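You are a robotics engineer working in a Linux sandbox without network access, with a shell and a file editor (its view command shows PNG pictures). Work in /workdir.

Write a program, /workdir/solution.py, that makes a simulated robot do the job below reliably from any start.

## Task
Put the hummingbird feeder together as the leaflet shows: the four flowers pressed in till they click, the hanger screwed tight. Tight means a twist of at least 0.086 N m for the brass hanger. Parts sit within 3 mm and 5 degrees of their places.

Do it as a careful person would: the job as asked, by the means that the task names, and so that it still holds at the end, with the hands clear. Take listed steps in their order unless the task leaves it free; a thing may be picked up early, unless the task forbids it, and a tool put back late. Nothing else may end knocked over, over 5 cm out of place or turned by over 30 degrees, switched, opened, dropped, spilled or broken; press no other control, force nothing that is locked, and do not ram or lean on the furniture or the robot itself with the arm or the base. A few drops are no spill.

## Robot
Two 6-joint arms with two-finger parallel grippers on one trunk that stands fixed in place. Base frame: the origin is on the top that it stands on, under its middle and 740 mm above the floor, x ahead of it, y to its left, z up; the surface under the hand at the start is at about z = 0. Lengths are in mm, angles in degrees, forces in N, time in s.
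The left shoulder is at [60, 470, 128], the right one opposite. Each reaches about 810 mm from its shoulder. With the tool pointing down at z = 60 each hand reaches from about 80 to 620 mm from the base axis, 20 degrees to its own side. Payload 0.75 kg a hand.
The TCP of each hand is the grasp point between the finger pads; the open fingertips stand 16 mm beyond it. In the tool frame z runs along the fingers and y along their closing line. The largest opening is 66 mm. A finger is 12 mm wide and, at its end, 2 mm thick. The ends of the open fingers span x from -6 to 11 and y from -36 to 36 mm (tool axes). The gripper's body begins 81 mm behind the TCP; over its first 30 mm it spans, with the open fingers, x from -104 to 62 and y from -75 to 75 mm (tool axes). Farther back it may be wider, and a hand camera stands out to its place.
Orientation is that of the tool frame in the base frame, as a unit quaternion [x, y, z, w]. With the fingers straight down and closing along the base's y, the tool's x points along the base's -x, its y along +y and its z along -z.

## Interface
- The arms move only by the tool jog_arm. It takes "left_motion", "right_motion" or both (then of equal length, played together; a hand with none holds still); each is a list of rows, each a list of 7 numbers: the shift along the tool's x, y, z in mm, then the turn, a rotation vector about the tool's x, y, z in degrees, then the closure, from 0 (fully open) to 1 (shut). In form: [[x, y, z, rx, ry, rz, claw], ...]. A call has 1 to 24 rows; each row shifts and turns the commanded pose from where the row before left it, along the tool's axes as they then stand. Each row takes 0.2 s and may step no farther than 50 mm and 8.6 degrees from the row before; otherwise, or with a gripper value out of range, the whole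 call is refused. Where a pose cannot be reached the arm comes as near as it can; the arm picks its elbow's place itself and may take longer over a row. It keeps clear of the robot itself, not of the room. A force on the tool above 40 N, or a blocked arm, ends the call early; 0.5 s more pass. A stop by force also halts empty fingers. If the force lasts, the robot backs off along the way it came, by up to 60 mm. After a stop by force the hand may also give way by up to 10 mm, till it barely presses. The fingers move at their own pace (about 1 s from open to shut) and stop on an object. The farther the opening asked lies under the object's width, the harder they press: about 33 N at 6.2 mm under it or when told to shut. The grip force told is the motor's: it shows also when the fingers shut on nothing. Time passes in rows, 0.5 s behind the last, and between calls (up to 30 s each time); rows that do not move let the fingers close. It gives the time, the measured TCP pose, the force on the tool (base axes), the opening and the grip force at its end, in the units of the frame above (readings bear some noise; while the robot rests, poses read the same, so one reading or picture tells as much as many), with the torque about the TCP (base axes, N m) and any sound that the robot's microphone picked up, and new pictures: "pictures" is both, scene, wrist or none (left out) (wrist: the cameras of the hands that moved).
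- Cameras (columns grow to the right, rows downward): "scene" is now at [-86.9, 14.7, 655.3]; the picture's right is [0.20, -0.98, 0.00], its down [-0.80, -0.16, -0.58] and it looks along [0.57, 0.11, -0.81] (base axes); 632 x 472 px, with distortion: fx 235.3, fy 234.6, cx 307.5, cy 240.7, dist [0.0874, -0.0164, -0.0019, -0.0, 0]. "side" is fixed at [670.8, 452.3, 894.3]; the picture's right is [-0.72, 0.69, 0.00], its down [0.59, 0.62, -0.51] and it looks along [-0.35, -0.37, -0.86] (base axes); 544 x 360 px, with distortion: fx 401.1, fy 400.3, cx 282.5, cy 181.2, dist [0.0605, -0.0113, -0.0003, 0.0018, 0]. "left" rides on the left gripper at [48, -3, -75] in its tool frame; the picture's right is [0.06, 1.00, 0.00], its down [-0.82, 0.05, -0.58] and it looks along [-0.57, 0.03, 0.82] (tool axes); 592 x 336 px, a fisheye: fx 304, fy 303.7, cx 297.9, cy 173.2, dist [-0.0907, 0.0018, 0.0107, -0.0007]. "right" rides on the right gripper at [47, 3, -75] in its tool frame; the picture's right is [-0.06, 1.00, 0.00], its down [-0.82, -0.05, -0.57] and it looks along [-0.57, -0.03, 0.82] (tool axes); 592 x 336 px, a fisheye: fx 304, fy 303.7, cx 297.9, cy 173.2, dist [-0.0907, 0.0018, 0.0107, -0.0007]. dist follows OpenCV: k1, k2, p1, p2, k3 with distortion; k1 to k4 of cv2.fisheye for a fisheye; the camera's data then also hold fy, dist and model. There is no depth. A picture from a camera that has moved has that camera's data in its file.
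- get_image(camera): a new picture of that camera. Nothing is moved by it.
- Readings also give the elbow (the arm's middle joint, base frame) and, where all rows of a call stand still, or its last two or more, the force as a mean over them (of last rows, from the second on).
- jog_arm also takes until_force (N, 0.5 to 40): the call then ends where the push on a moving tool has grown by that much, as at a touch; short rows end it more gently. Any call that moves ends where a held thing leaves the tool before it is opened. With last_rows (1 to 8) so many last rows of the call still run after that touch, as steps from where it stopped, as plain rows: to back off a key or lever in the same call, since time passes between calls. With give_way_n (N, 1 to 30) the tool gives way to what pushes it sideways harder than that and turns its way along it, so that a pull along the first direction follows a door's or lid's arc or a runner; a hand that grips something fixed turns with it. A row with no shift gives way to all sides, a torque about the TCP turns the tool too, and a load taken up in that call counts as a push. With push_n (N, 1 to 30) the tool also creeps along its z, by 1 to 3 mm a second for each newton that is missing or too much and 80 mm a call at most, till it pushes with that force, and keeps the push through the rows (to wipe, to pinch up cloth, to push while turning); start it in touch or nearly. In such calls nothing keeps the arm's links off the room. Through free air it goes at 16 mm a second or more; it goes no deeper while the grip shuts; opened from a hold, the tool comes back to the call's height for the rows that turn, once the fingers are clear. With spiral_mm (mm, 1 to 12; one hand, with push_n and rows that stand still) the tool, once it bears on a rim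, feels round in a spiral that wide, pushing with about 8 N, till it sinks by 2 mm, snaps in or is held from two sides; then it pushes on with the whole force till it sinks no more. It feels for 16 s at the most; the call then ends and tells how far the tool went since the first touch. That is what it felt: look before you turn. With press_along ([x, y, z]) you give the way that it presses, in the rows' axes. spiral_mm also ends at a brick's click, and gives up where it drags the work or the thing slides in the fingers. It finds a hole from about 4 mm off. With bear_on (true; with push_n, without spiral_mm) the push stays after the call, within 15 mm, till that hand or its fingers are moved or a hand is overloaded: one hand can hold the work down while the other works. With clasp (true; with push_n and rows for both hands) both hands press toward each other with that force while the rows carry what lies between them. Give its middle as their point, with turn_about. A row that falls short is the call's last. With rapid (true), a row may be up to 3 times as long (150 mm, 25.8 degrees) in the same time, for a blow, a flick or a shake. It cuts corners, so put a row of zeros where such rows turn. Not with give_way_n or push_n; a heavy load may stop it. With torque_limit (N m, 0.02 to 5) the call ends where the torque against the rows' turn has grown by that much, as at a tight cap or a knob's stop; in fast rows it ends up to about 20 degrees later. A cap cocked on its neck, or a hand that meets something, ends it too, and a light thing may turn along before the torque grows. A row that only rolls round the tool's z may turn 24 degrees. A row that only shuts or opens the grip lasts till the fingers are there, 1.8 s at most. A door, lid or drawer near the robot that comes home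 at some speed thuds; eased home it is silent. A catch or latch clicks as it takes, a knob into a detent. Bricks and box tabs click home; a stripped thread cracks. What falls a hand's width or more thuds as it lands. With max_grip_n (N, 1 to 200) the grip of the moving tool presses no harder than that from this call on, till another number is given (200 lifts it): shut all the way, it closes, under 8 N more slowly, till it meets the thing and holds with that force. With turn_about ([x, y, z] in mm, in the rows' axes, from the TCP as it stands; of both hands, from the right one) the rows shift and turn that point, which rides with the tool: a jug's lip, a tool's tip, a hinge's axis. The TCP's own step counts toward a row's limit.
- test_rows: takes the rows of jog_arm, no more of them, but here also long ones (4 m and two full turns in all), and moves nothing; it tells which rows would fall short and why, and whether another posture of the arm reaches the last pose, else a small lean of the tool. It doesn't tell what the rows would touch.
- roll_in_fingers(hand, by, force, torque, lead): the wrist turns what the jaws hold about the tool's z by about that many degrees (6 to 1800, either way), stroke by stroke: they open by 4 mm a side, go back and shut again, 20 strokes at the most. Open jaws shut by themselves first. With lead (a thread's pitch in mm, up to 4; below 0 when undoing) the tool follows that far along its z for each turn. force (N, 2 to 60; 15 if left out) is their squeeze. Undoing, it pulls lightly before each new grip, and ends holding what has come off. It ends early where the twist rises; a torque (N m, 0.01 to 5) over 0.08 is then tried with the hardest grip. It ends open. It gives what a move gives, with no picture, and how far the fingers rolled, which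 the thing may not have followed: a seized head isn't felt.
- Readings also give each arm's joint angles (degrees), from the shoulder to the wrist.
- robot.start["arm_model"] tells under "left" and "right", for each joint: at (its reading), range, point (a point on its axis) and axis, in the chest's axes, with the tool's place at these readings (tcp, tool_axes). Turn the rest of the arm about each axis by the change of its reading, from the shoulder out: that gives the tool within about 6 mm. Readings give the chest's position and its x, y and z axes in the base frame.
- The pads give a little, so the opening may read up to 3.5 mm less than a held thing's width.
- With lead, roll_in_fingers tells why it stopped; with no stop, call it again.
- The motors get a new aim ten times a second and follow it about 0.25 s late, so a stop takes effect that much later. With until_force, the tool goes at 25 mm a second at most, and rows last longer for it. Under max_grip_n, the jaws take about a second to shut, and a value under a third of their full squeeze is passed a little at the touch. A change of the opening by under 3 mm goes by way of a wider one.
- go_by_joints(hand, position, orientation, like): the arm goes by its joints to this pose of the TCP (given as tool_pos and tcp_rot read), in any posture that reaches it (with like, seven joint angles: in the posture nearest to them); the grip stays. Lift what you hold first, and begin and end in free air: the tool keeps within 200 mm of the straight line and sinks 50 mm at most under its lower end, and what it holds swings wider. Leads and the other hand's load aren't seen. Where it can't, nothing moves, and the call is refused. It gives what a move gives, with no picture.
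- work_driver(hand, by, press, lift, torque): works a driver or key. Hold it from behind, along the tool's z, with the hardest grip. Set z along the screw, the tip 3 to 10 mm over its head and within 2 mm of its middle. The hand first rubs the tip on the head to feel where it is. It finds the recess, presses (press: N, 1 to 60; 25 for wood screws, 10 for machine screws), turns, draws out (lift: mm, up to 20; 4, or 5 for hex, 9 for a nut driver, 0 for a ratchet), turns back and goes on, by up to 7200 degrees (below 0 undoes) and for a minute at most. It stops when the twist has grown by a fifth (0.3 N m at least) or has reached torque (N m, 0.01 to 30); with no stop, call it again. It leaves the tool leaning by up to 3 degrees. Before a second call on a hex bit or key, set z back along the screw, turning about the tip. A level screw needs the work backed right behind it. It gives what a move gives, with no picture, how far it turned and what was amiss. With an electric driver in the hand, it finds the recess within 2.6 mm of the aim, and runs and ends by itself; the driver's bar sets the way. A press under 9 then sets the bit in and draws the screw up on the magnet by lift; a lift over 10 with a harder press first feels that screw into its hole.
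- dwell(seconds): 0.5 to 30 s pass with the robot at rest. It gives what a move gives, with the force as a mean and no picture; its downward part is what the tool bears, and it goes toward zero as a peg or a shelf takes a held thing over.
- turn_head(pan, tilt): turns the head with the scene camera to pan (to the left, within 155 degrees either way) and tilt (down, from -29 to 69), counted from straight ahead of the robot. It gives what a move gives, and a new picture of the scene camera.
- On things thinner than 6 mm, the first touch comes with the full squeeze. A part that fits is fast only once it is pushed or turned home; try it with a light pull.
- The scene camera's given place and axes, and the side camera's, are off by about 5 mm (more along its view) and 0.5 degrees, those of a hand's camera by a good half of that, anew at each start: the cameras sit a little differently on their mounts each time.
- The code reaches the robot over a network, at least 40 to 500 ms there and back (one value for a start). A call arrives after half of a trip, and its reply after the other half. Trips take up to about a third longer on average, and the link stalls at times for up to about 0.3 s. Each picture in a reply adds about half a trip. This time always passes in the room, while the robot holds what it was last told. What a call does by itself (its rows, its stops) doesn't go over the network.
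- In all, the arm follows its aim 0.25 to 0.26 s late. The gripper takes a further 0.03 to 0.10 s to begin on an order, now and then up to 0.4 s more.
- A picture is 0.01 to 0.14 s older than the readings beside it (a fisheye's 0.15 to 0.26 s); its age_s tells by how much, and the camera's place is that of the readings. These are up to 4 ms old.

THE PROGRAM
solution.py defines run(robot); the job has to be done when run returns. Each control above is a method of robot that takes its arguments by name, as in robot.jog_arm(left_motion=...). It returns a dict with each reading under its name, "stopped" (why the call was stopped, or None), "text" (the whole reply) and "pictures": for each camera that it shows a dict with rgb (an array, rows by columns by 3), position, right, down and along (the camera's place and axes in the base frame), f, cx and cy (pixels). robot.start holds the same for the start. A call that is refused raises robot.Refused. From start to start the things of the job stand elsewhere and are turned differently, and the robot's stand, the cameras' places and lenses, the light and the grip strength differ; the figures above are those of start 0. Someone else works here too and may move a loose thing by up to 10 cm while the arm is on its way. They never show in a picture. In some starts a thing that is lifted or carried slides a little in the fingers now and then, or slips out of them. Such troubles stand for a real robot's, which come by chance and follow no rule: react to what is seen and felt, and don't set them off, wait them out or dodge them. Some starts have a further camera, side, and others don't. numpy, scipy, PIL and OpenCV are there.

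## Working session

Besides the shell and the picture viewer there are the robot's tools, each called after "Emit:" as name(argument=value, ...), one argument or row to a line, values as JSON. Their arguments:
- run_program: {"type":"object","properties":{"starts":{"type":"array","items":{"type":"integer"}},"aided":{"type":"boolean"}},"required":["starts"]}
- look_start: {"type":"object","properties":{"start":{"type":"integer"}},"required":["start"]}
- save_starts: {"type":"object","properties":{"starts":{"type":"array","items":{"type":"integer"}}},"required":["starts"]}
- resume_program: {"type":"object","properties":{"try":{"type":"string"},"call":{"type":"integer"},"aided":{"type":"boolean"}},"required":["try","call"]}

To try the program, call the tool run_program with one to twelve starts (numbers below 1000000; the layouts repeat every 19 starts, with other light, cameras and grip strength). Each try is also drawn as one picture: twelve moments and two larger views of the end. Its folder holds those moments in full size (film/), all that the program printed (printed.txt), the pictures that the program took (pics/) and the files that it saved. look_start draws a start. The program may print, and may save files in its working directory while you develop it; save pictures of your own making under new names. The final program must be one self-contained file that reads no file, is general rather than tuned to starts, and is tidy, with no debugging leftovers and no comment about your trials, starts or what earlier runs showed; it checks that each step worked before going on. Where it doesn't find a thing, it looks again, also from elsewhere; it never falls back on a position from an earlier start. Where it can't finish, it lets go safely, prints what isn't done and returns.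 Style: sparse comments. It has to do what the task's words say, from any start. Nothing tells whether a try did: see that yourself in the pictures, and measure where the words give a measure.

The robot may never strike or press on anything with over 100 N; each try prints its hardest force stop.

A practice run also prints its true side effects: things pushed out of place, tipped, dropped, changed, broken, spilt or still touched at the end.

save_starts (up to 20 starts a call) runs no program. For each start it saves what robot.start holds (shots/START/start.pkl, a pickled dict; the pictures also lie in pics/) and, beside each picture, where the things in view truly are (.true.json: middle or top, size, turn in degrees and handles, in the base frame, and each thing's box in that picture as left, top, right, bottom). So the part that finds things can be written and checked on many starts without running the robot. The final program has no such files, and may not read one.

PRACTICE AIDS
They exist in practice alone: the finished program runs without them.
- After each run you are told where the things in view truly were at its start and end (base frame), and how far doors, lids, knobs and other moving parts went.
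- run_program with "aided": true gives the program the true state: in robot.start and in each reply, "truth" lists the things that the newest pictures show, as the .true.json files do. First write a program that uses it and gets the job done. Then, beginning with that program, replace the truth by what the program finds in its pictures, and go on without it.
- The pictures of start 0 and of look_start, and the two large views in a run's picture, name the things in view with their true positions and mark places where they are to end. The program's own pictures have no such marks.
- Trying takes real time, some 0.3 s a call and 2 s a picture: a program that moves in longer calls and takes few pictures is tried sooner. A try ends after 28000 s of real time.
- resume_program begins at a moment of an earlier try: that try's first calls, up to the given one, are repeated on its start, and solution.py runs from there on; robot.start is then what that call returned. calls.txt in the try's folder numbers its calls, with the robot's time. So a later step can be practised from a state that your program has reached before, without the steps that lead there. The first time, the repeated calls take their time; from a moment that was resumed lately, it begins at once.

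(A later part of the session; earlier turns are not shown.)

```bash
cd /workdir; cp -r src old/src_015; cp solution.py old/solution_015.py; ls runs/015_start100; for d in runs/015_*; do [ -d $d ] && { echo "== $d"; grep " tw " $d/notes.txt | tail -12 | awk '{printf "%s:%s  ", $5, $6} END {print ""}'; grep -c snap $d/notes.txt; grep ">>" $d/notes.txt | sed 's/.*>> //' | cut -c1-100 | sort | uniq -c; }; done
```

```text
calls.txt
film
film.png
log.pkl
notes.txt
pics
printed.txt
solution.py
== runs/015_start100
-1.16:0.09  28.90:0.07  58.75:0.08  88.38:0.13  118.58:0.13  148.50:0.07  148.49:0.07  -1.94:0.11  27.84:0.21  33.59:0.24  39.34:0.29  39.34:-0.06  
9
      4 heard: snap
== runs/015_start102
149.46:0.02  0.10:0.08  29.82:0.09  59.90:0.10  89.86:0.10  119.93:0.08  149.62:0.08  149.62:0.03  -0.48:0.13  29.04:0.28  35.26:0.37  35.45:0.05  
9
      4 heard: snap
== runs/015_start104
59.31:0.11  89.42:0.09  119.60:0.08  149.13:0.05  149.46:0.01  -0.42:0.12  29.50:0.18  35.41:0.21  41.30:0.22  47.52:0.28  53.06:0.25  53.20:0.06  
9
      4 heard: snap
== runs/015_start105
-0.68:0.06  29.78:0.08  59.50:0.09  89.58:0.09  119.71:0.10  149.65:0.10  149.80:0.04  -0.69:0.13  29.01:0.28  35.01:0.31  40.48:0.31  40.77:0.07  
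9
      4 heard: snap
== runs/015_start107
29.28:0.13  59.37:0.13  89.74:0.09  119.73:0.10  149.24:0.13  149.50:-0.01  -1.24:0.12  29.00:0.24  34.72:0.27  40.63:0.29  46.62:0.28  46.65:0.01  
10
      4 heard: snap
== runs/015_start108
0.08:0.09  30.56:0.08  60.70:0.13  91.20:0.09  121.08:0.06  150.69:0.10  150.81:-0.03  1.24:0.10  31.06:0.27  37.18:0.28  42.99:0.31  43.03:0.10  
10
      4 heard: snap
      1 stopped in row 7 (left hand): the held thing left the tool; the commanded pose is now the measured o
== runs/015_start110
0.09:0.11  29.96:0.08  60.37:0.12  89.88:0.10  120.12:0.09  149.40:0.13  149.51:-0.01  -0.67:0.16  29.28:0.27  34.86:0.27  41.08:0.34  41.23:0.06  
8
      4 heard: snap
== runs/015_start111
27.84:0.09  57.37:0.11  87.57:0.07  117.05:0.10  147.38:0.12  148.74:0.10  148.84:0.03  -0.90:0.13  28.76:0.27  34.58:0.32  40.71:0.32  40.78:0.02  
10
      4 heard: snap
== runs/015_start113
30.99:0.11  60.93:0.09  90.88:0.13  120.73:0.12  149.81:0.08  149.81:0.02  -0.52:0.13  29.05:0.20  35.00:0.23  41.01:0.28  46.73:0.33  46.84:0.06  
8
      4 heard: snap
== runs/015_start114
0.78:0.07  31.00:0.11  60.98:0.13  91.05:0.08  120.74:0.10  149.86:0.06  149.95:0.02  0.42:0.12  30.53:0.23  36.48:0.27  42.12:0.36  42.36:0.06  
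9
      4 heard: snap
== runs/015_start135
-0.49:0.10  29.39:0.09  59.54:0.07  89.69:0.10  119.32:0.09  149.44:0.11  149.52:0.05  -0.52:0.14  28.74:0.31  34.66:0.30  40.87:0.38  40.98:0.00  
10
      4 heard: snap
== runs/015_start137
29.45:0.12  59.00:0.16  89.16:0.16  119.34:0.09  149.13:0.11  149.22:0.01  -0.81:0.11  28.95:0.20  58.96:0.24  64.60:0.31  70.97:0.37  71.16:-0.02  
11
      4 heard: snap
      1 stopped in row 8 (right hand): the held thing left the tool; the commanded pose is now the measured 
```

View /workdir/runs/015_start137/film.png

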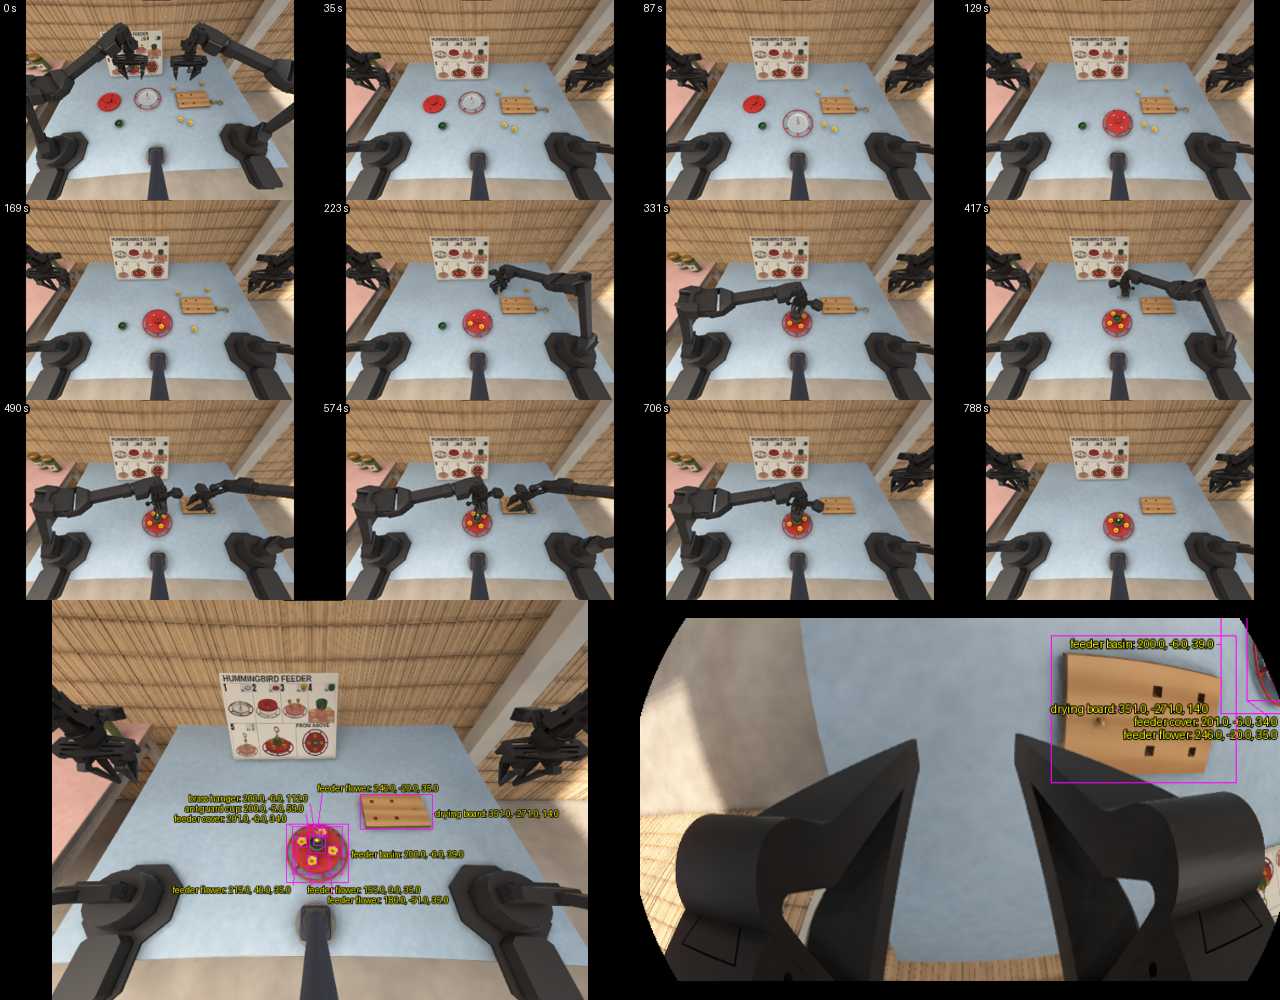

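```bash
cd /workdir && for s in 100 104 105 108 113; do echo "=== $s"; grep -n -B7 -A3 SETBACK runs/015_start$s/notes.txt | cut -c1-210; done
```

```text
=== 100
242-[137 214s p55]  plan -> 1 (grip22 0) <198.1 -24.4 23.0 y0 t0.0> <198.9 -21.5 52.5 y-105 t180.0> True
243-[137 214s p55]  reach_for right flower<508.6 -159.6 -0.6 y-1 t0.9> grip22 <511.3 -158.5 28.9 y-166 t180.0>
244-[138 218s p55]   travel -> right <511.3 -158.5 88.9 y-166 t180.0> err [-1.4  1.1  6.   0.4 -0.7  0.1] [34.9 42.1 51.2 -0.8 87.4 20.1]
245-[139 218s p56]   locate -> p56 flower fit<507.1 -158.9 1.2 y-0 t0.9> 0.97/70
246-[140 220s p56]   line -> right <509.8 -157.9 52.7 y-166 t180.0> err [-0.9 -0.3 -3.4 -0.   0.   0. ] F [0.  1.  1.8]
247-[141 220s p57]   locate -> p57 flower fit<507.1 -158.9 1.2 y-0 t0.9> 0.00/0
248-[141 220s p57]   forget flower<507.1 -158.9 1.2 y-0 t0.9>
249:[141 220s p57]   SETBACK the flower is not where it was
250-[141 220s p57] recover left
251-[141 220s p57] recover right
252-[141 220s p57]  let_go right
=== 104
404-[222 314s p93]  plan -> 1 (grip15 0) <338.8 -18.6 48.3 y0 t0.0> <339.6 -15.7 72.3 y-105 t180.0> True
405-[222 314s p93]  reach_for right cup<220.9 38.4 0.4 y-4 t0.4> grip15 <218.4 40.1 24.4 y-34 t180.0>
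406-[223 320s p93]   travel -> right <218.4 40.1 84.4 y-34 t180.0> err [-1.4  0.9 -1.8  0.2 -0.   0.1] [ 72.1  39.4  58.5  -0.   82.8 -75.6]
407-[224 320s p94]   locate -> p94 ant guard cup fit<221.3 38.1 0.3 y-6 t0.5> 0.69/162
408-[225 322s p94]   line -> right <218.8 39.7 46.3 y-34 t180.0> err [ 1.5  0.1 -1.1 -0.2 -0.   0.2] F [0.2 1.1 1.9]
409-[226 322s p95]   locate -> p95 ant guard cup fit<221.3 38.1 0.3 y-6 t0.4> 0.54/163
410-[226 322s p95]   forget cup<221.3 38.1 0.3 y-6 t0.5>
411:[226 322s p95]   SETBACK the ant guard cup is not where it was
412-[226 322s p95] recover left
413-[226 322s p95] recover right
414-[226 322s p95]  let_go right
--
426-[232 335s p97]  reach_for right cup<221.2 39.0 1.2 y8 t0.3> grip15 <219.3 41.3 25.2 y-52 t180.0>
427-[233 339s p97]   travel -> left <300.0 470.1 228.1 y180 t180.0> err [ 0.2  0.3  0.5 -0.1 -0.2 -0.5] [  0.4 -23.  113.2  -2.   87.3  -3.5]
428-[234 344s p97]   travel -> right <219.3 41.3 85.2 y-52 t180.0> err [-2.   0.1 -3.1 -0.2  0.2  0.2] [ 72.1  40.   57.6   0.   83.7 -57.5]
429-[235 344s p98]   locate -> p98 ant guard cup fit<221.2 38.3 0.2 y6 t0.8> 0.71/167
430-[236 346s p98]   line -> right <219.4 40.4 46.2 y-52 t180.0> err [ 3.3 -0.6 -0.9 -0.3 -0.   0.1] F [0.  1.2 2.9]
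431-[237 346s p99]   locate -> p99 ant guard cup fit<221.0 38.1 0.2 y3 t0.6> 0.51/154
432-[237 346s p99]   forget cup<221.2 38.3 0.2 y6 t0.8>
433:[237 346s p99]   SETBACK the ant guard cup is not where it was
434-[237 346s p99] recover left
435-[237 346s p99] recover right
436-[237 346s p99]  let_go right
=== 105
213-[123 190s p50]     locate -> p50 flower fit<145.9 -148.6 26.7 y-0 t0.5> 0.65/30
214-[123 190s p50]    measure -> flower<146.0 -146.9 23.8 y0 t1.5> cover<182.1 -116.2 19.6 y41 t0.0> rel <-47.4 0.3 4.2 y-40 t1.5> (true [ 147. -146.   35.] -126.00 0 (23.00 47.00) err [-0.4 -1.2  1.2]) (true [
215-[123 190s p50] advance flower
216-[123 190s p50]  survey flower
217-[124 195s p50]   travel -> left <300.0 469.9 227.9 y180 t180.0> err [ 1.7 -0.9 -0.4 -0.3 -0.2  0.1] [ -1.3 -22.3 112.7   3.3  88.7  -0.6]
218-[125 199s p50]   travel -> right <300.0 -470.1 227.9 y180 t180.0> err [-0.9  0.1 -0.2  0.   0.  -0.1] [ -0.2 -22.8 112.6   0.8  90.    1.1]
219-[126 200s p51]  basin_spot -> [230.  60.   0.] 51.69 51.55
220:[126 200s p51]   SETBACK no way to handle the flower
221-[126 200s p51] recover left
222-[126 200s p51] recover right
223-[126 200s p51] advance flower
=== 108
75-[45 66s p19]   open -> left 0 5.20
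76-[45 66s p19]  lift left
77-[46 67s p19]   line -> left <317.3 137.9 91.5 y128 t180.0> err [ 0.  -0.2 -1.8  0.3  0.2 -0.2] F [ 0.  -0.3 -5.2]
78-[47 67s p20]  check_hold -> p20 basin fit<315.1 141.1 17.9 y24 t0.6> 0.97/197 in hand <3.5 0.3 71.8 y104 t179.7> w 5.20
79-[47 67s p20]  plan -> 0 (grip63 0) <220.0 10.0 0.0 y0 t0.0> <220.8 7.1 71.0 y105 t180.0> True
80-[47 67s p20]  set_down left <220.0 10.0 0.0 y0 t0.0> <220.8 7.1 71.0 y105 t180.0>
81-[48 70s p20]    >> stopped in row 7 (left hand): the held thing left the tool; the commanded pose is now the measured one
82:[48 70s p20]    SETBACK the left arm stopped: stopped in row 7 (left hand): the held thing left the tool; the commanded pose is now the measured one
83-[48 70s p20] recover left
84-[48 70s p20]  forget basin<219.4 8.9 0.0 y1 t0.0>
85-[48 70s p20]  let_go left
=== 113
428-[234 340s p103]  close_on left cup<35.6 243.7 1.5 y20 t0.9>
429-[235 342s p103]   open -> left 0 44.90
430-[235 342s p103]  lift left
431-[236 344s p103]   line -> left <35.4 242.0 45.6 y83 t169.9> err [ 0.   0.5 -0.2  0.2 -0.2  0.2] F [ 1.4  0.2 -4.6]
432-[237 344s p104]  check_hold -> p104 ant guard cup fit<35.9 245.4 22.7 y23 t0.9> 0.78/232 in hand <6.8 -0.1 21.8 y61 t169.3> w 44.90
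433-[237 344s p104]  plan -> 0 (grip15 10) <275.4 -63.8 48.3 y0 t0.0> <276.3 -64.7 72.7 y135 t170.0> True
434-[237 344s p104]  mount left <275.4 -63.8 48.3 y0 t0.0> <276.3 -64.7 72.7 y135 t170.0>
435:[237 344s p104]    SETBACK no clear way for the left arm
436-[237 344s p104] recover left
437-[237 344s p104]  lift left
438-[238 346s p104]   line -> left <35.4 242.4 65.4 y83 t170.1> err [-1.4  0.7 -0.3 -0.2  0.  -0.3] F [-1.5  0.1 -4.3]
```

```bash
cd /workdir && cat show.py; python3 show.py runs/015_start104 94-99 z; sed -n 170,262p runs/015_start105/notes.txt | cut -c1-200
```

```text
# dev: show.py <dir> <pic numbers or a-b> : logged pictures with their fits
from dev import *
d=sys.argv[1]; L=pickle.load(open(d+'/log.pkl','rb')); ims=[]; zoom='z' in sys.argv
for a in sys.argv[2:]:
    if a=='z': continue
    for n in (range(int(a.split('-')[0]),int(a.split('-')[1])+1) if '-' in a else [int(a)]):
        e=L['pics'][n]; v=View(pic(e)); im=np.uint8(255*(v.rgb[...,::-1]/255)**.8); im=cv2.resize(im,None,fx=2,fy=2,interpolation=cv2.INTER_CUBIC)
        for name,P,V,share,count in e['fits']:
            v.pose=Pose(**V); P=Pose(**P); S=KINDS[name].shape
            if zoom: z=draw(v,S,P,330); cv2.putText(z,'%d %s %.2f/%d'%(n,name,share,count),(3,14),0,.5,(255,255,255),1); ims.append(z); continue
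            X,D,off=match_edges(v,S,P,2)
            for p,o in zip(v.project(P(X)),off): cv2.circle(im,tuple(np.int32((p*2+.5)*16)),18,(0,255,0) if abs(o)<1 else (255,0,255),-1,cv2.LINE_AA,4)
        if not zoom:
            im=cv2.resize(im,(660,int(660*im.shape[0]/im.shape[1])),interpolation=cv2.INTER_AREA); cv2.putText(im,'%d %s'%(n,e['h']),(3,16),0,.6,(255,255,255),2); ims.append(im)
H=max(i.shape[0] for i in ims); ims=[np.pad(i,((0,H-i.shape[0]),(0,0),(0,0))) for i in ims]; c=min(len(ims),6 if zoom else 3 if len(ims)>4 else 2); ims+=[ims[0]*0]*(-len(ims)%c)
cv2.imwrite('v/s.png',np.vstack([np.hstack(ims[i:i+c]) for i in range(0,len(ims),c)]))
[99 161s p40]  mount right <145.8 -147.4 23.0 y0 t0.0> <146.6 -144.5 52.5 y-105 t180.0>
[100 165s p40]   travel -> right <146.9 -144.5 79.1 y-105 t178.7> err [-0.9  2.1  1.  -0.1 -0.1  0.1] [ 74.4   3.4 115.    2.   62.    0. ]
[101 170s p40]   travel -> left <171.6 14.2 136.6 y83 t145.0> err [-2.7  1.8 -0.4  0.2  0.2 -0.1] [-71.4   5.5 108.5 -22.1  36.5  43.1]
[101 170s p40]   enter right <-47.9 0.0 12.4 y-40 t0.0>
[101 170s p40]    line_up right <-47.9 0.0 12.4 y-40 t0.0>
[103 170s p42]      check_hold -> p41 flower fit<144.5 -146.7 51.7 y1 t0.5> 0.95/71 in hand <3.2 -0.5 27.7 y-106 t178.2> w 26.70
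[103 170s p42]      locate -> p41 cover fit<181.4 -114.6 21.2 y40 t0.6> 0.97/397
[103 170s p42]      locate -> p41 flower fit<144.5 -146.6 51.6 y1 t0.6> 0.95/71
[103 170s p42]      locate -> p42 cover fit<182.0 -116.4 23.0 y40 t0.4> 0.81/358
[103 170s p42]      locate -> p42 flower fit<143.9 -152.9 49.9 y-3 t0.4> 0.63/29
[103 170s p42]     measure -> flower<144.6 -147.1 49.3 y1 t0.8> cover<181.9 -115.7 19.6 y40 t0.0> rel <-48.7 0.1 29.7 y-40 t0.8> (true [ 145. -145.   61.] -126.00 1 (48.00 73.00) err [ 0.2 -2.1  0.6])
[104 172s p42]     line -> right <146.8 -141.5 67.0 y-105 t177.9> err [ 0.7 -1.6  0.  -0.1 -0.1  0. ] F [-0.1  1.2  2.8]
[106 172s p44]      check_hold -> p43 flower fit<145.8 -147.9 40.6 y1 t1.8> 0.96/69 in hand <4.5 -0.4 26.5 y-106 t178.6> w 26.70
[106 172s p44]      locate -> p43 cover fit<181.5 -114.6 21.3 y40 t0.7> 0.98/398
[106 172s p44]      locate -> p43 flower fit<145.9 -147.9 40.6 y1 t1.8> 0.94/68
[106 172s p44]      locate -> p44 cover fit<182.5 -116.6 23.3 y40 t0.4> 0.80/346
[106 172s p44]      locate -> p44 flower fit<146.0 -153.8 37.5 y-1 t4.5> 0.70/32
[106 172s p44]     measure -> flower<146.5 -148.2 37.1 y1 t1.9> cover<182.1 -115.9 19.6 y40 t0.0> rel <-48.0 -1.8 17.5 y-40 t1.9> (true [ 147. -145.   49.] -126.00 1 (36.00 61.00) err [ 0.2 -2.8  0.4]
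[109 177s p44]     nudge -> right [-0.7  2.8  0. ] [ 0.  -1.  -1.9]
[111 177s p46]      check_hold -> p45 flower fit<145.8 -144.5 37.5 y0 t1.8> 0.89/66 in hand <2.7 -0.6 27.7 y-105 t177.0> w 26.70
[111 177s p46]      locate -> p45 cover fit<181.3 -114.6 21.4 y40 t0.7> 0.97/395
[111 177s p46]      locate -> p45 flower fit<145.9 -144.6 37.5 y0 t1.6> 0.86/64
[111 177s p46]      locate -> p46 cover fit<182.0 -116.5 23.1 y40 t0.5> 0.82/349
[111 177s p46]      locate -> p46 flower fit<145.9 -145.8 37.8 y-0 t0.8> 0.74/34
[111 177s p46]     measure -> flower<146.1 -144.8 34.7 y-0 t1.5> cover<181.7 -115.6 19.6 y40 t0.0> rel <-46.0 0.6 15.1 y-40 t1.5> (true [ 147. -143.   47.] -126.00 1 (34.00 59.00) err [-0.3 -2.1  0.1]
[114 181s p46]     nudge -> right [-0.8 -1.   0. ] [ 0.3 -0.6 -0.7]
[115 183s p46]    dip -> right 8.57 [-0.7 -2.4 -7.6] F [-0.6 -2.2  0.8]
[117 183s p48]     check_hold -> p47 flower fit<144.3 -149.7 30.3 y0 t2.1> 0.90/64 in hand <4.1 -0.5 26.7 y-105 t178.3> w 26.70
[117 183s p48]     locate -> p47 cover fit<180.9 -115.2 20.7 y40 t1.1> 0.95/394
[117 183s p48]     locate -> p47 flower fit<144.3 -149.7 30.2 y0 t2.2> 0.89/65
[117 183s p48]     locate -> p48 cover fit<182.4 -116.4 23.0 y41 t0.5> 0.87/374
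[117 183s p48]     locate -> p48 flower fit<145.1 -147.5 30.4 y-4 t5.1> 0.69/31
[117 183s p48]    measure -> flower<145.1 -148.8 27.0 y0 t3.0> cover<181.6 -115.9 19.6 y40 t0.0> rel <-49.0 -1.4 7.4 y-40 t3.0> (true [ 146. -147.   39.] -126.00 2 (26.00 51.00) err [ 0.1 -1.2  0.3]) 
[118 185s p48]    >> heard: snap
[118 185s p48]   line -> right <145.3 -144.2 52.0 y-105 t178.6> err [ 1.2  0.4  1.8  0.4  0.  -0.1] F [2.5 3.6 3.8]
[118 185s p48]   let_go right
[119 187s p48]    press -> right 2 <146.4 -143.8 53.7 y-105 t178.4> F [ 0.  -1.5  0.8] snap
[120 188s p48]    open -> right 46 46.50
[121 190s p48]    line -> right <147.0 -144.6 98.7 y-105 t178.3> err [ 0.3 -0.2 -0.4  0.   0.1 -0.1] F [-0.3 -0.9 -4. ]
[121 190s p48]   accept right flower<145.1 -147.0 23.0 y0 t0.4> 4
[123 190s p50]     locate -> p49 cover fit<181.9 -115.3 20.9 y41 t0.6> 0.90/399
[123 190s p50]     locate -> p49 flower fit<145.8 -147.5 28.1 y1 t1.3> 0.99/80
[123 190s p50]     locate -> p50 cover fit<182.3 -116.9 23.3 y41 t0.6> 0.88/376
[123 190s p50]     locate -> p50 flower fit<145.9 -148.6 26.7 y-0 t0.5> 0.65/30
[123 190s p50]    measure -> flower<146.0 -146.9 23.8 y0 t1.5> cover<182.1 -116.2 19.6 y41 t0.0> rel <-47.4 0.3 4.2 y-40 t1.5> (true [ 147. -146.   35.] -126.00 0 (23.00 47.00) err [-0.4 -1.2  1.2]) (
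[123 190s p50] advance flower
[123 190s p50]  survey flower
[124 195s p50]   travel -> left <300.0 469.9 227.9 y180 t180.0> err [ 1.7 -0.9 -0.4 -0.3 -0.2  0.1] [ -1.3 -22.3 112.7   3.3  88.7  -0.6]
[125 199s p50]   travel -> right <300.0 -470.1 227.9 y180 t180.0> err [-0.9  0.1 -0.2  0.   0.  -0.1] [ -0.2 -22.8 112.6   0.8  90.    1.1]
[126 200s p51]  basin_spot -> [230.  60.   0.] 51.69 51.55
[126 200s p51]   SETBACK no way to handle the flower
[126 200s p51] recover left
[126 200s p51] recover right
[126 200s p51] advance flower
[126 200s p51]  survey flower
[127 203s p52]  basin_spot -> [230.  60.   0.] 51.69 51.55
[127 203s p52]  plan -> 0 (grip22 -40) <218.3 -84.9 23.0 y0 t0.0> <222.0 -78.4 48.7 y-120 t140.0> True
[127 203s p52]  reach_for left flower<293.6 -77.1 6.3 y174 t71.8> grip22 <287.4 -55.9 21.4 y106 t148.2>
[128 210s p52]   travel -> left <278.6 -25.5 72.4 y106 t148.2> err [-0.9 -1.2 -3.3 -0.   0.  -0.2] [-65.8  23.4  94.9  -6.1  30.   15.8]
[129 210s p53]   locate -> p53 flower fit<292.9 -79.4 10.5 y160 t74.1> 0.99/78
[130 212s p53]   line -> left <284.2 -46.6 43.4 y105 t148.2> err [ 1.7  1.2 -0.3 -0.  -0.1  0.3] F [-3.6  6.8  1. ]
[131 212s p54]   locate -> p54 flower fit<293.4 -79.1 11.3 y163 t75.3> 0.97/93
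[132 214s p54]   line -> left <287.5 -57.4 25.1 y105 t148.2> err [0.2 0.9 0.6 0.2 0.1 0. ] F [-2.2  7.6  1.8]
[133 214s p55]   locate -> p55 flower fit<293.0 -79.3 11.5 y165 t76.3> 0.97/111
[133 214s p55]  close_on left flower<293.0 -79.3 11.5 y165 t76.3>
[134 216s p55]   open -> left 0 26.20
[134 216s p55]  lift left
[135 218s p55]   line -> left <288.5 -58.3 45.9 y105 t148.2> err [ 0.3 -0.7  0.8  0.3  0.2 -0.1] F [-0.2  0.3 -4. ]
[136 218s p56]  check_hold -> p56 flower fit<295.2 -80.8 31.7 y163 t74.9> 0.96/78 in hand <-11.6 0.5 24.6 y-29 t136.5> w 26.20
[136 218s p56]  plan -> 0 (grip22 -45) <341.8 60.7 7.4 y-90 t74.0> <319.9 60.7 21.8 y180 t151.0> False
[136 218s p56]  set_down left <341.8 60.7 7.4 y-90 t74.0> <319.9 60.7 21.8 y180 t151.0>
[137 223s p56]   travel -> left <319.4 60.8 42.8 y179 t149.5> err [-1.9  0.6  0.5 -0.4  0.  -0.3] [-70.2  24.7  97.9  40.5  49.6 -90.1]
[138 223s p57]   check_hold -> p57 flower fit<339.6 60.6 26.7 y-130 t71.1> 0.95/77 in hand <-10.7 0.0 25.5 y-28 t139.4> w 26.20
[139 225s p57]   line -> left <318.9 60.8 28.8 y-180 t146.6> err [-0.1  0.9 -1.1 -0.3 -0.1  0.3] F [0.6 0.4 2.4]
[140 227s p57]   line -> left <318.9 60.8 20.8 y-180 t146.6> err [ 0.3  0.6  4.   0.2 -0.4  0.3] F [-2.7  4.2  7.4]
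[140 227s p57]   forget flower<342.2 61.5 7.4 y-124 t74.0>
[140 227s p57]   let_go left
[141 228s p57]    press -> left 2 <319.2 61.3 24.8 y-180 t146.4> F [-0.1  2.3  2.4] 
[142 230s p57]    open -> left 46 46.10
[143 232s p57]    line -> left <293.4 61.5 61.7 y-179 t146.9> err [-0.6 -0.5  1.4 -0.1  0.  -0.1] F [ 0.   0.  -3.3]
[143 232s p57] advance flower
[143 232s p57]  survey flower
[144 237s p57]   travel -> left <300.0 469.9 227.9 y180 t180.0> err [ 1.2 -0.3  2.2 -0.  -0.  -0.3] [ -1.4 -22.2 112.2   3.6  89.4  -0.3]
[145 238s p58]   inspect [327.  69.  12.] (flower hanger)
[146 242s p58]    travel -> left <289.1 136.1 141.8 y124 t170.0> err [-2.   0.3 -2.4 -0.1  0.1 -0.3] [-56.9   4.3 102.8   3.2  62.3   0.7]
[147 242s p59]    recognise -> [324.  63.  16.] (p59 flower fit<343.6 60.5 6.9 y-128 t73.7> 0.92/47)
[147 242s p59]    register -> flower<343.6 60.5 6.9 y-128 t73.7> (true [332.  63.  11.] 86.00 75 (-9.00 31.00) err [-0.4 -2.8 -1.3])
[147 242s p59]  basin_spot -> [220. -10.   0.] 0.00 51.55
[147 242s p59]  basin_spot -> [220. -10.   0.] 0.00 51.55
[147 242s p59]  plan -> 1 (grip63 0) <220.0 -10.0 0.0 y0 t0.0> <220.0 -7.0 71.0 y-90 t180.0> True
[147 242s p59]  reach_for right basin<182.1 -116.2 0.0 y-16 t0.0> grip63 <184.7 -114.7 71.0 y-151 t180.0>
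[148 245s p59]   travel -> left <300.0 469.9 227.9 y180 t180.0> err [ 2.   0.4  2.3 -0.  -0.1  0. ] [ -1.2 -22.2 112.1   3.6  89.3  -0.4]
[149 249s p59]   travel -> right <184.7 -114.7 131.0 y-151 t180.0> err [0.4 1.5 0.1 0.1 0.1 0.2] [ 70.4   6.  101.    1.   72.7  41.8]
```

View /workdir/v/s.png

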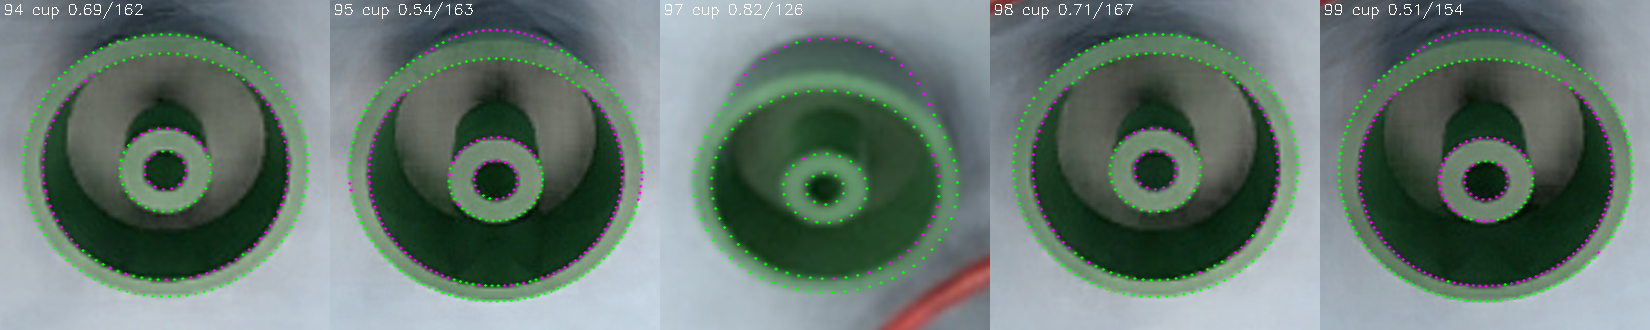

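```bash
cd /workdir && grep -l "left the tool" runs/*/notes.txt runs/*/printed.txt 2>/dev/null; for f in $(grep -l "left the tool" runs/*/notes.txt); do echo == $f; grep -B5 -A1 ">> stopped" $f | cut -c1-170; done; grep -n "" runs/015_start137/notes.txt | grep -A400 "advance hanger" | grep -v "locate\|check_hold\| tw \|line_up\|nudge" | cut -c1-230 | head -120
```

```text
runs/015_start108/notes.txt
runs/015_start137/notes.txt
runs/015_start108/printed.txt
runs/015_start137/printed.txt
== runs/015_start108/notes.txt
[45 66s p19]  lift left
[46 67s p19]   line -> left <317.3 137.9 91.5 y128 t180.0> err [ 0.  -0.2 -1.8  0.3  0.2 -0.2] F [ 0.  -0.3 -5.2]
[47 67s p20]  check_hold -> p20 basin fit<315.1 141.1 17.9 y24 t0.6> 0.97/197 in hand <3.5 0.3 71.8 y104 t179.7> w 5.20
[47 67s p20]  plan -> 0 (grip63 0) <220.0 10.0 0.0 y0 t0.0> <220.8 7.1 71.0 y105 t180.0> True
[47 67s p20]  set_down left <220.0 10.0 0.0 y0 t0.0> <220.8 7.1 71.0 y105 t180.0>
[48 70s p20]    >> stopped in row 7 (left hand): the held thing left the tool; the commanded pose is now the measured one
[48 70s p20]    SETBACK the left arm stopped: stopped in row 7 (left hand): the held thing left the tool; the commanded pose is now the measured one
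== runs/015_start137/notes.txt
[281 382s p119]  lift right
[282 384s p119]   line -> right <189.6 -298.2 80.9 y-135 t179.7> err [-1.   0.6 -0.5 -0.3  0.2  0.3] F [ 0.2  0.3 -4.5]
[283 384s p120]  check_hold -> p120 hanger fit<189.0 -297.8 19.5 y46 t0.4> 0.46/31 in hand <-1.0 0.0 60.9 y-180 t179.8> w 4.80
[283 384s p120]  plan -> 1 (grip66 0) <225.5 5.2 70.3 y0 t0.0> <225.5 5.2 132.3 y-105 t180.0> True
[283 384s p120]  mount right <225.5 5.2 70.3 y0 t0.0> <225.5 5.2 132.3 y-105 t180.0>
[284 386s p120]    >> stopped in row 8 (right hand): the held thing left the tool; the commanded pose is now the measured one
[284 386s p120]    SETBACK the right arm stopped: stopped in row 8 (right hand): the held thing left the tool; the commanded pose is now the measured one
462:[249 327s p108] advance hanger
463:[249 327s p108]  survey hanger
464:[250 331s p108]   travel -> right <300.3 -470.1 227.9 y180 t180.0> err [-2.4  1.   1.   0.4 -0.4 -0.3] [ -0.3 -23.1 113.3  -0.5  90.9  -2.3]
465:[251 336s p108]   travel -> left <300.3 469.9 227.9 y180 t180.0> err [ 0.4  0.6  0.3 -0.  -0.2 -0.3] [ -1.2 -22.2 112.5   2.8  89.3  -4.4]
466:[252 337s p109]  basin_spot -> [220.   0.   0.] 0.00 0.00
467:[252 337s p109]  plan -> 1 (grip35 -50) <190.0 -300.0 0.0 y90 t0.0> <181.9 -291.9 40.0 y-45 t130.0> False
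468:[252 337s p109]  reach_for right hanger<330.3 -388.1 12.0 y-8 t95.8> grip35 <324.7 -428.7 19.4 y-98 t134.2>
469:[253 342s p109]   travel -> right <318.8 -471.3 61.2 y-98 t134.2> err [ 0.5 -0.6  0.4 -0.1 -0.4 -0.2] [ -31.2    3.6  134.9   43.7   71.5 -142.2]
471:[255 344s p110]   line -> right <324.8 -444.0 36.6 y-98 t134.2> err [ 0.5 -0.7 -0.3  0.  -0.6 -0.3] F [ 0.6 -1.7  3.2]
473:[257 346s p111]   line -> right <327.0 -428.6 21.3 y-98 t134.2> err [ 0.2  0.2  0.2 -0.2 -0.3  0. ] F [ 1.6 -1.9  3.2]
475:[258 346s p112]  close_on right hanger<332.7 -387.7 13.9 y-8 t95.7>
476:[259 347s p112]   open -> right 0 3.60
477:[259 347s p112]  lift right
478:[260 349s p112]   line -> right <326.6 -428.0 40.6 y-98 t134.3> err [-1.6  0.5 -1.1 -0.  -0.1  0.3] F [-1.3 -0.4 -5. ]
480:[261 349s p113]  plan -> 1 (grip35 -50) <190.0 -300.0 0.0 y90 t0.0> <181.9 -291.9 40.0 y-45 t130.0> False
481:[261 349s p113]  set_down right <190.0 -300.0 0.0 y90 t0.0> <181.9 -291.9 40.0 y-45 t130.0>
482:[263 356s p113]   travel -> right <182.5 -292.4 60.0 y-45 t129.9> err [-0.3  2.4 -0.2 -0.2 -0.2 -0.4] [ 87.1   7.7 133.1 -35.9  82.1 -31. ]
484:[265 358s p114]   line -> right <182.5 -292.2 46.0 y-45 t129.9> err [ 0.2  2.7  0.6 -0.2  0.  -0.2] F [-0.6  1.7  2.6]
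485:[266 359s p114]   line -> right <182.5 -292.2 38.0 y-46 t129.9> err [ 0.5  2.1  4.   0.  -0.3 -0.1] F [-4.1  2.8 15.2]
486:[266 359s p114]   forget hanger<190.7 -297.9 0.0 y45 t0.0>
487:[266 359s p114]   let_go right
488:[267 361s p114]    press -> right 2 <183.0 -290.2 42.1 y-46 t129.6> F [-0.5 -1.4  4.3] snap
489:[268 363s p114]    open -> right 30 30.00
490:[269 365s p114]    line -> right <158.8 -265.4 70.8 y-46 t129.6> err [ 2.2 -0.8  0.1 -0.4  0.  -0.3] F [ 0.5 -1.5 -4.1]
491:[269 365s p114] advance hanger
492:[269 365s p114]  survey hanger
493:[270 370s p114]   travel -> right <300.3 -470.1 227.9 y180 t180.0> err [-2.5  1.  -0.1 -0.6 -0.   0. ] [  0.6 -22.8 113.3  -1.5  91.1  -1.8]
494:[271 371s p115]   inspect [ 174. -303.   12.] (flower hanger)
495:[272 374s p115]    travel -> right <127.6 -374.6 179.3 y-124 t175.0> err [ 0.5  2.  -0.2 -0.1  0.1  0.1] [ 55.  -51.3 138.6  -0.8  89.4  -3.3]
496:[273 374s p116]    recognise -> [ 189. -303.   12.] (p116 hanger fit<191.7 -299.1 -0.1 y45 t0.7> 0.95/53)
497:[273 374s p116]    register -> hanger<191.7 -299.1 -0.1 y45 t0.7> (true [ 186. -300.   42.] 45.00 0 (0.00 83.00) err [ 5.3  1.3 -1.6])
498:[273 374s p116]  basin_spot -> [220.   0.   0.] 0.00 0.00
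499:[273 374s p116]  plan -> 1 (grip66 0) <225.5 5.2 70.3 y0 t0.0> <225.5 5.2 132.3 y-105 t180.0> True
500:[273 374s p116]  reach_for right hanger<191.7 -299.1 -0.1 y45 t0.7> grip66 <191.1 -298.4 61.9 y-135 t180.0>
501:[274 376s p116]   travel -> right <191.1 -298.4 121.9 y-135 t180.0> err [ 0.3  0.2 -3.  -0.1 -0.  -0.2] [ 52.5 -22.9 134.6  -1.   69.9   5.2]
503:[276 378s p117]   line -> right <190.1 -298.1 84.0 y-135 t180.0> err [ 1.6  0.5  2.5  0.2 -0.2 -0.1] F [0.8 0.3 2.7]
505:[278 380s p118]   line -> right <190.4 -297.6 62.0 y-135 t180.0> err [ 0.4 -1.1  0.9 -0.1  0.1 -0.3] F [ 2.3 -0.2  2.2]
507:[280 381s p119]   line -> right <190.1 -297.7 62.0 y-135 t180.0> err [-0.2 -0.2 -0.6  0.1  0.2 -0. ] F [ 1.1 -0.7  1.7]
508:[280 381s p119]  close_on right hanger<190.6 -298.3 0.0 y45 t0.7>
509:[281 382s p119]   open -> right 0 4.80
510:[281 382s p119]  lift right
511:[282 384s p119]   line -> right <189.6 -298.2 80.9 y-135 t179.7> err [-1.   0.6 -0.5 -0.3  0.2  0.3] F [ 0.2  0.3 -4.5]
513:[283 384s p120]  plan -> 1 (grip66 0) <225.5 5.2 70.3 y0 t0.0> <225.5 5.2 132.3 y-105 t180.0> True
514:[283 384s p120]  mount right <225.5 5.2 70.3 y0 t0.0> <225.5 5.2 132.3 y-105 t180.0>
515:[284 386s p120]    >> stopped in row 8 (right hand): the held thing left the tool; the commanded pose is now the measured one
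516:[284 386s p120]    SETBACK the right arm stopped: stopped in row 8 (right hand): the held thing left the tool; the commanded pose is now the measured one
517:[284 386s p120] recover left
518:[284 386s p120] recover right
519:[284 386s p120]  forget hanger<241.5 -114.4 0.0 y63 t0.0>
520:[284 386s p120]  let_go right
521:[285 388s p120]   press -> right 2 <242.9 -118.5 157.9 y-118 t178.9> F [ 2.2  6.7 -0.7] snap
522:[286 389s p120]   open -> right 36 35.90
523:[287 391s p120]   line -> right <243.0 -119.5 202.9 y-118 t178.8> err [ 0.8 -7.3 11.1  1.7 -0.8 -0.7] F [-1.6  0.4 -3.9]
524:[287 391s p120] advance hanger
525:[287 391s p120]  survey hanger
526:[288 394s p120]   travel -> right <300.3 -470.1 227.9 y180 t180.0> err [-6.8 -5.6  1.5  1.5 -0.8 -0.7] [ -2.9 -24.1 114.    0.6  91.   -4.6]
527:[290 396s p121]   inspect [ 150. -207.   12.] (flower hanger)
528:[291 399s p121]    travel -> right <126.2 -282.7 142.7 y-109 t170.0> err [ 0.4 -0.6 -0.4 -0.2 -0.1  0. ] [ 70.3 -35.8 139.1  -0.9  68.5  -3.2]
529:[292 399s p122]    recognise -> [ 162. -207.   12.] (p122 hanger fit<166.0 -215.7 11.8 y-173 t96.4> 0.97/97)
530:[292 399s p122]    register -> hanger<166.0 -215.7 11.8 y-173 t96.4> (true [ 156. -175.    7.] -173.00 96 (-7.00 21.00) err [ 5.  -0.8  0.2])
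531:[292 399s p122]  basin_spot -> [220.   0.   0.] 0.00 0.00
532:[292 399s p122]  plan -> 1 (grip34 100) <430.0 -80.3 11.2 y180 t96.0> <430.0 -43.8 19.9 y-90 t176.0> False
533:[292 399s p122]  reach_for right hanger<166.0 -215.7 11.8 y-173 t96.4> grip34 <161.5 -179.5 20.2 y-83 t176.4>
534:[293 403s p122]   travel -> right <161.9 -183.2 80.0 y-83 t176.4> err [ 0.7 -1.2  0.8 -0.   0.  -0.2] [ 69.   -4.7 125.6   1.1  57.6 -31.2]
536:[295 405s p123]   line -> right <160.7 -180.4 43.2 y-83 t176.4> err [-0.2 -0.1 -0.1  0.  -0.1 -0.2] F [0.7 0.7 1.8]
538:[297 406s p124]   line -> right <160.5 -179.0 21.1 y-83 t176.4> err [-0.1  0.9  0.5  0.2 -0.1 -0.2] F [0.7 0.3 2.6]
540:[298 406s p125]  close_on right hanger<164.9 -214.9 13.0 y-173 t97.0>
541:[299 408s p125]   open -> right 0 3.90
542:[299 408s p125]  lift right
543:[300 409s p125]   line -> right <159.6 -179.0 40.6 y-83 t176.5> err [-1.7 -0.5 -1.2 -0.4  0.2  0.2] F [-0.7 -0.8 -5. ]
545:[301 409s p126]  plan -> 1 (grip34 100) <430.0 -80.3 11.2 y180 t96.0> <430.0 -43.8 19.9 y-90 t176.0> False
546:[301 409s p126]  set_down right <430.0 -80.3 11.2 y180 t96.0> <430.0 -43.8 19.9 y-90 t176.0>
547:[302 414s p126]   travel -> right <429.7 -43.9 39.8 y-88 t176.1> err [ 2.2 -2.  -0.   0.1  0.   0. ] [ 47.6  46.8  53.7   2.1  78.4 -47. ]
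549:[304 416s p127]   line -> right <429.7 -43.9 26.0 y-89 t176.2> err [ 0.4  0.5 -0.7  0.2  0.   0. ] F [1.3 0.7 1.9]
550:[305 418s p127]   line -> right <429.7 -43.9 18.0 y-89 t176.2> err [ 0.7  0.9  4.1  0.3 -0.2  0. ] F [ 4.2  4.5 11.5]
551:[305 418s p127]   forget hanger<430.7 -79.3 11.2 y-180 t96.0>
552:[305 418s p127]   let_go right
553:[306 419s p127]    press -> right 2 <430.2 -42.9 22.3 y-88 t175.8> F [4.  3.8 2.2] snap
554:[307 420s p127]    open -> right 30 29.70
555:[308 422s p127]    line -> right <430.4 -46.2 67.1 y-88 t175.9> err [-1.8  1.4 -1.4  0.   0.2  0.3] F [ 0.9 -0.5 -3.5]
556:[308 422s p127] advance hanger
557:[308 422s p127]  survey hanger
558:[309 426s p127]   travel -> right <300.3 -470.1 227.9 y180 t180.0> err [ 1.4  0.1  0.4 -0.1 -0.1  0.1] [ -0.1 -22.1 112.6  -1.   91.   -2.6]
559:[310 427s p128]   inspect [414. -78.  12.] (flower hanger)
560:[311 431s p128]    travel -> right <362.2 -138.2 142.7 y-132 t170.0> err [-0.6 -0.   2.5 -0.2  0.2  0.2] [47.5 12.5 90.8 -0.8 68.6 -3.1]
561:[312 431s p129]    recognise -> [432. -69.  12.] (p129 hanger fit<432.4 -79.6 12.8 y-178 t96.3> 1.00/79)
562:[312 431s p129]    register -> hanger<432.4 -79.6 12.8 y-178 t96.3> (true [428. -41.   7.] -178.00 96 (-7.00 21.00) err [3.2 1.6 1.4])
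563:[312 431s p129]  basin_spot -> [220.   0.   0.] 0.00 0.00
564:[312 431s p129]  plan -> 0 (grip35 -50) <410.0 280.0 0.0 y90 t0.0> <410.0 268.6 40.0 y90 t130.0> False
565:[312 431s p129]  reach_for left hanger<432.4 -79.6 12.8 y-178 t96.3> grip35 <431.2 -38.6 19.8 y92 t133.7>
566:[313 435s p129]   travel -> right <300.3 -470.1 227.9 y180 t180.0> err [ 0.2 -0.7 -0.4  0.2 -0.3 -0.2] [ -0.5 -22.5 113.1  -0.7  90.7  -2.7]
567:[314 440s p129]   travel -> left <429.9 4.7 61.3 y92 t133.7> err [-4.7 -2.9  0.8 -0.2  0.1 -0.4] [-43.1  35.2  83.1 -51.7  40.1  78.2]
569:[316 442s p130]   line -> left <431.2 -20.5 37.2 y93 t133.7> err [ 0.8  1.6 -0.4  0.3  0.  -0.1] F [-5.3  7.3  0.4]
571:[318 444s p131]   line -> left <431.8 -35.7 22.0 y92 t133.7> err [ 0.4  0.4  0.4 -0.  -0.1 -0. ] F [-6.7  6.1  1.3]
573:[319 444s p132]  close_on left hanger<433.9 -77.1 14.3 y-178 t95.2>
574:[320 445s p132]   open -> left 0 3.30
575:[320 445s p132]  lift left
576:[321 446s p132]   line -> left <431.7 -36.1 42.0 y93 t133.5> err [-1.8 -0.2 -2.7  0.   0.2 -0.3] F [ 0.   0.8 -3.8]
578:[322 446s p133]  plan -> 0 (grip35 -50) <290.0 220.0 0.0 y90 t0.0> <301.4 220.0 40.0 y180 t130.0> False
579:[322 446s p133]  set_down left <290.0 220.0 0.0 y90 t0.0> <301.4 220.0 40.0 y180 t130.0>
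580:[323 453s p133]   travel -> left <301.4 220.7 60.2 y-180 t131.2> err [ 0.8  0.5 -0.6  0.2 -0.3  0.3] [-33.7  32.3  90.  -21.4 100.1 -32.8]
582:[325 454s p134]   line -> left <301.5 219.6 46.2 y-180 t131.2> err [ 0.4  0.2 -0.5  0.3 -0.1  0. ] F [0.8 0.8 1.3]
583:[326 456s p134]   line -> left <301.5 219.6 38.2 y-180 t131.2> err [ 0.7  0.4  7.1 -0.5  0.2  0.1] F [ 0.6  0.7 12. ]
584:[326 456s p134]   forget hanger<290.6 220.0 0.0 y-92 t0.0>
585:[326 456s p134]   let_go left
586:[327 457s p134]    press -> left 2 <302.3 220.1 45.3 y180 t131.0> F [-0.2 -1.   3. ] 
587:[328 458s p134]    open -> left 30 29.30
588:[329 461s p134]    line -> left <337.2 221.5 73.6 y180 t131.5> err [-0.3 -0.4  0.  -0.3 -0.1 -0.2] F [-7.   3.5  0.5]
589:[329 461s p134] advance hanger
590:[329 461s p134]  survey hanger
591:[330 464s p134]   travel -> left <300.3 469.9 227.9 y180 t180.0> err [-0.5  0.3  0.9 -0.   0.2  0.2] [ -1.3 -22.1 112.3   2.8  89.8  -5. ]
592:[331 465s p135]   inspect [276. 210.  12.] (flower hanger)
593:[332 468s p135]    travel -> left <231.2 272.6 140.8 y130 t170.0> err [ 1.1  0.7  1.5 -0.2  0.   0.1] [-49.8 -22.2 129.8   2.3  62.2  -3. ]
594:[333 468s p136]    recognise -> [288. 222.  12.] (p136 hanger fit<289.0 221.7 0.5 y89 t0.2> 1.00/111)
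595:[333 468s p136]    register -> hanger<289.0 221.7 0.5 y89 t0.2> (true [289. 219.  42.] -91.00 0 (0.00 83.00) err [-0.1  2.5 -1. ])
596:[333 468s p136]  basin_spot -> [220.   0.   0.] 0.00 0.00
597:[333 468s p136]  plan -> 0 (grip66 0) <225.5 5.2 70.3 y0 t0.0> <225.5 5.2 132.3 y135 t180.0> True
598:[333 468s p136]  reach_for left hanger<289.0 221.7 0.5 y89 t0.2> grip66 <288.9 221.5 62.5 y89 t180.0>
599:[334 470s p136]   travel -> left <288.9 221.5 122.5 y89 t180.0> err [ 0.9 -0.7 -0.4 -0.   0.   0.1] [-48.7   0.2 110.9   2.7  68.8  38.3]
601:[336 472s p137]   line -> left <289.3 220.9 84.0 y90 t180.0> err [-0.3  0.7  0.8 -0.1 -0.2  0.2] F [ 0.5 -0.3  2.6]
```

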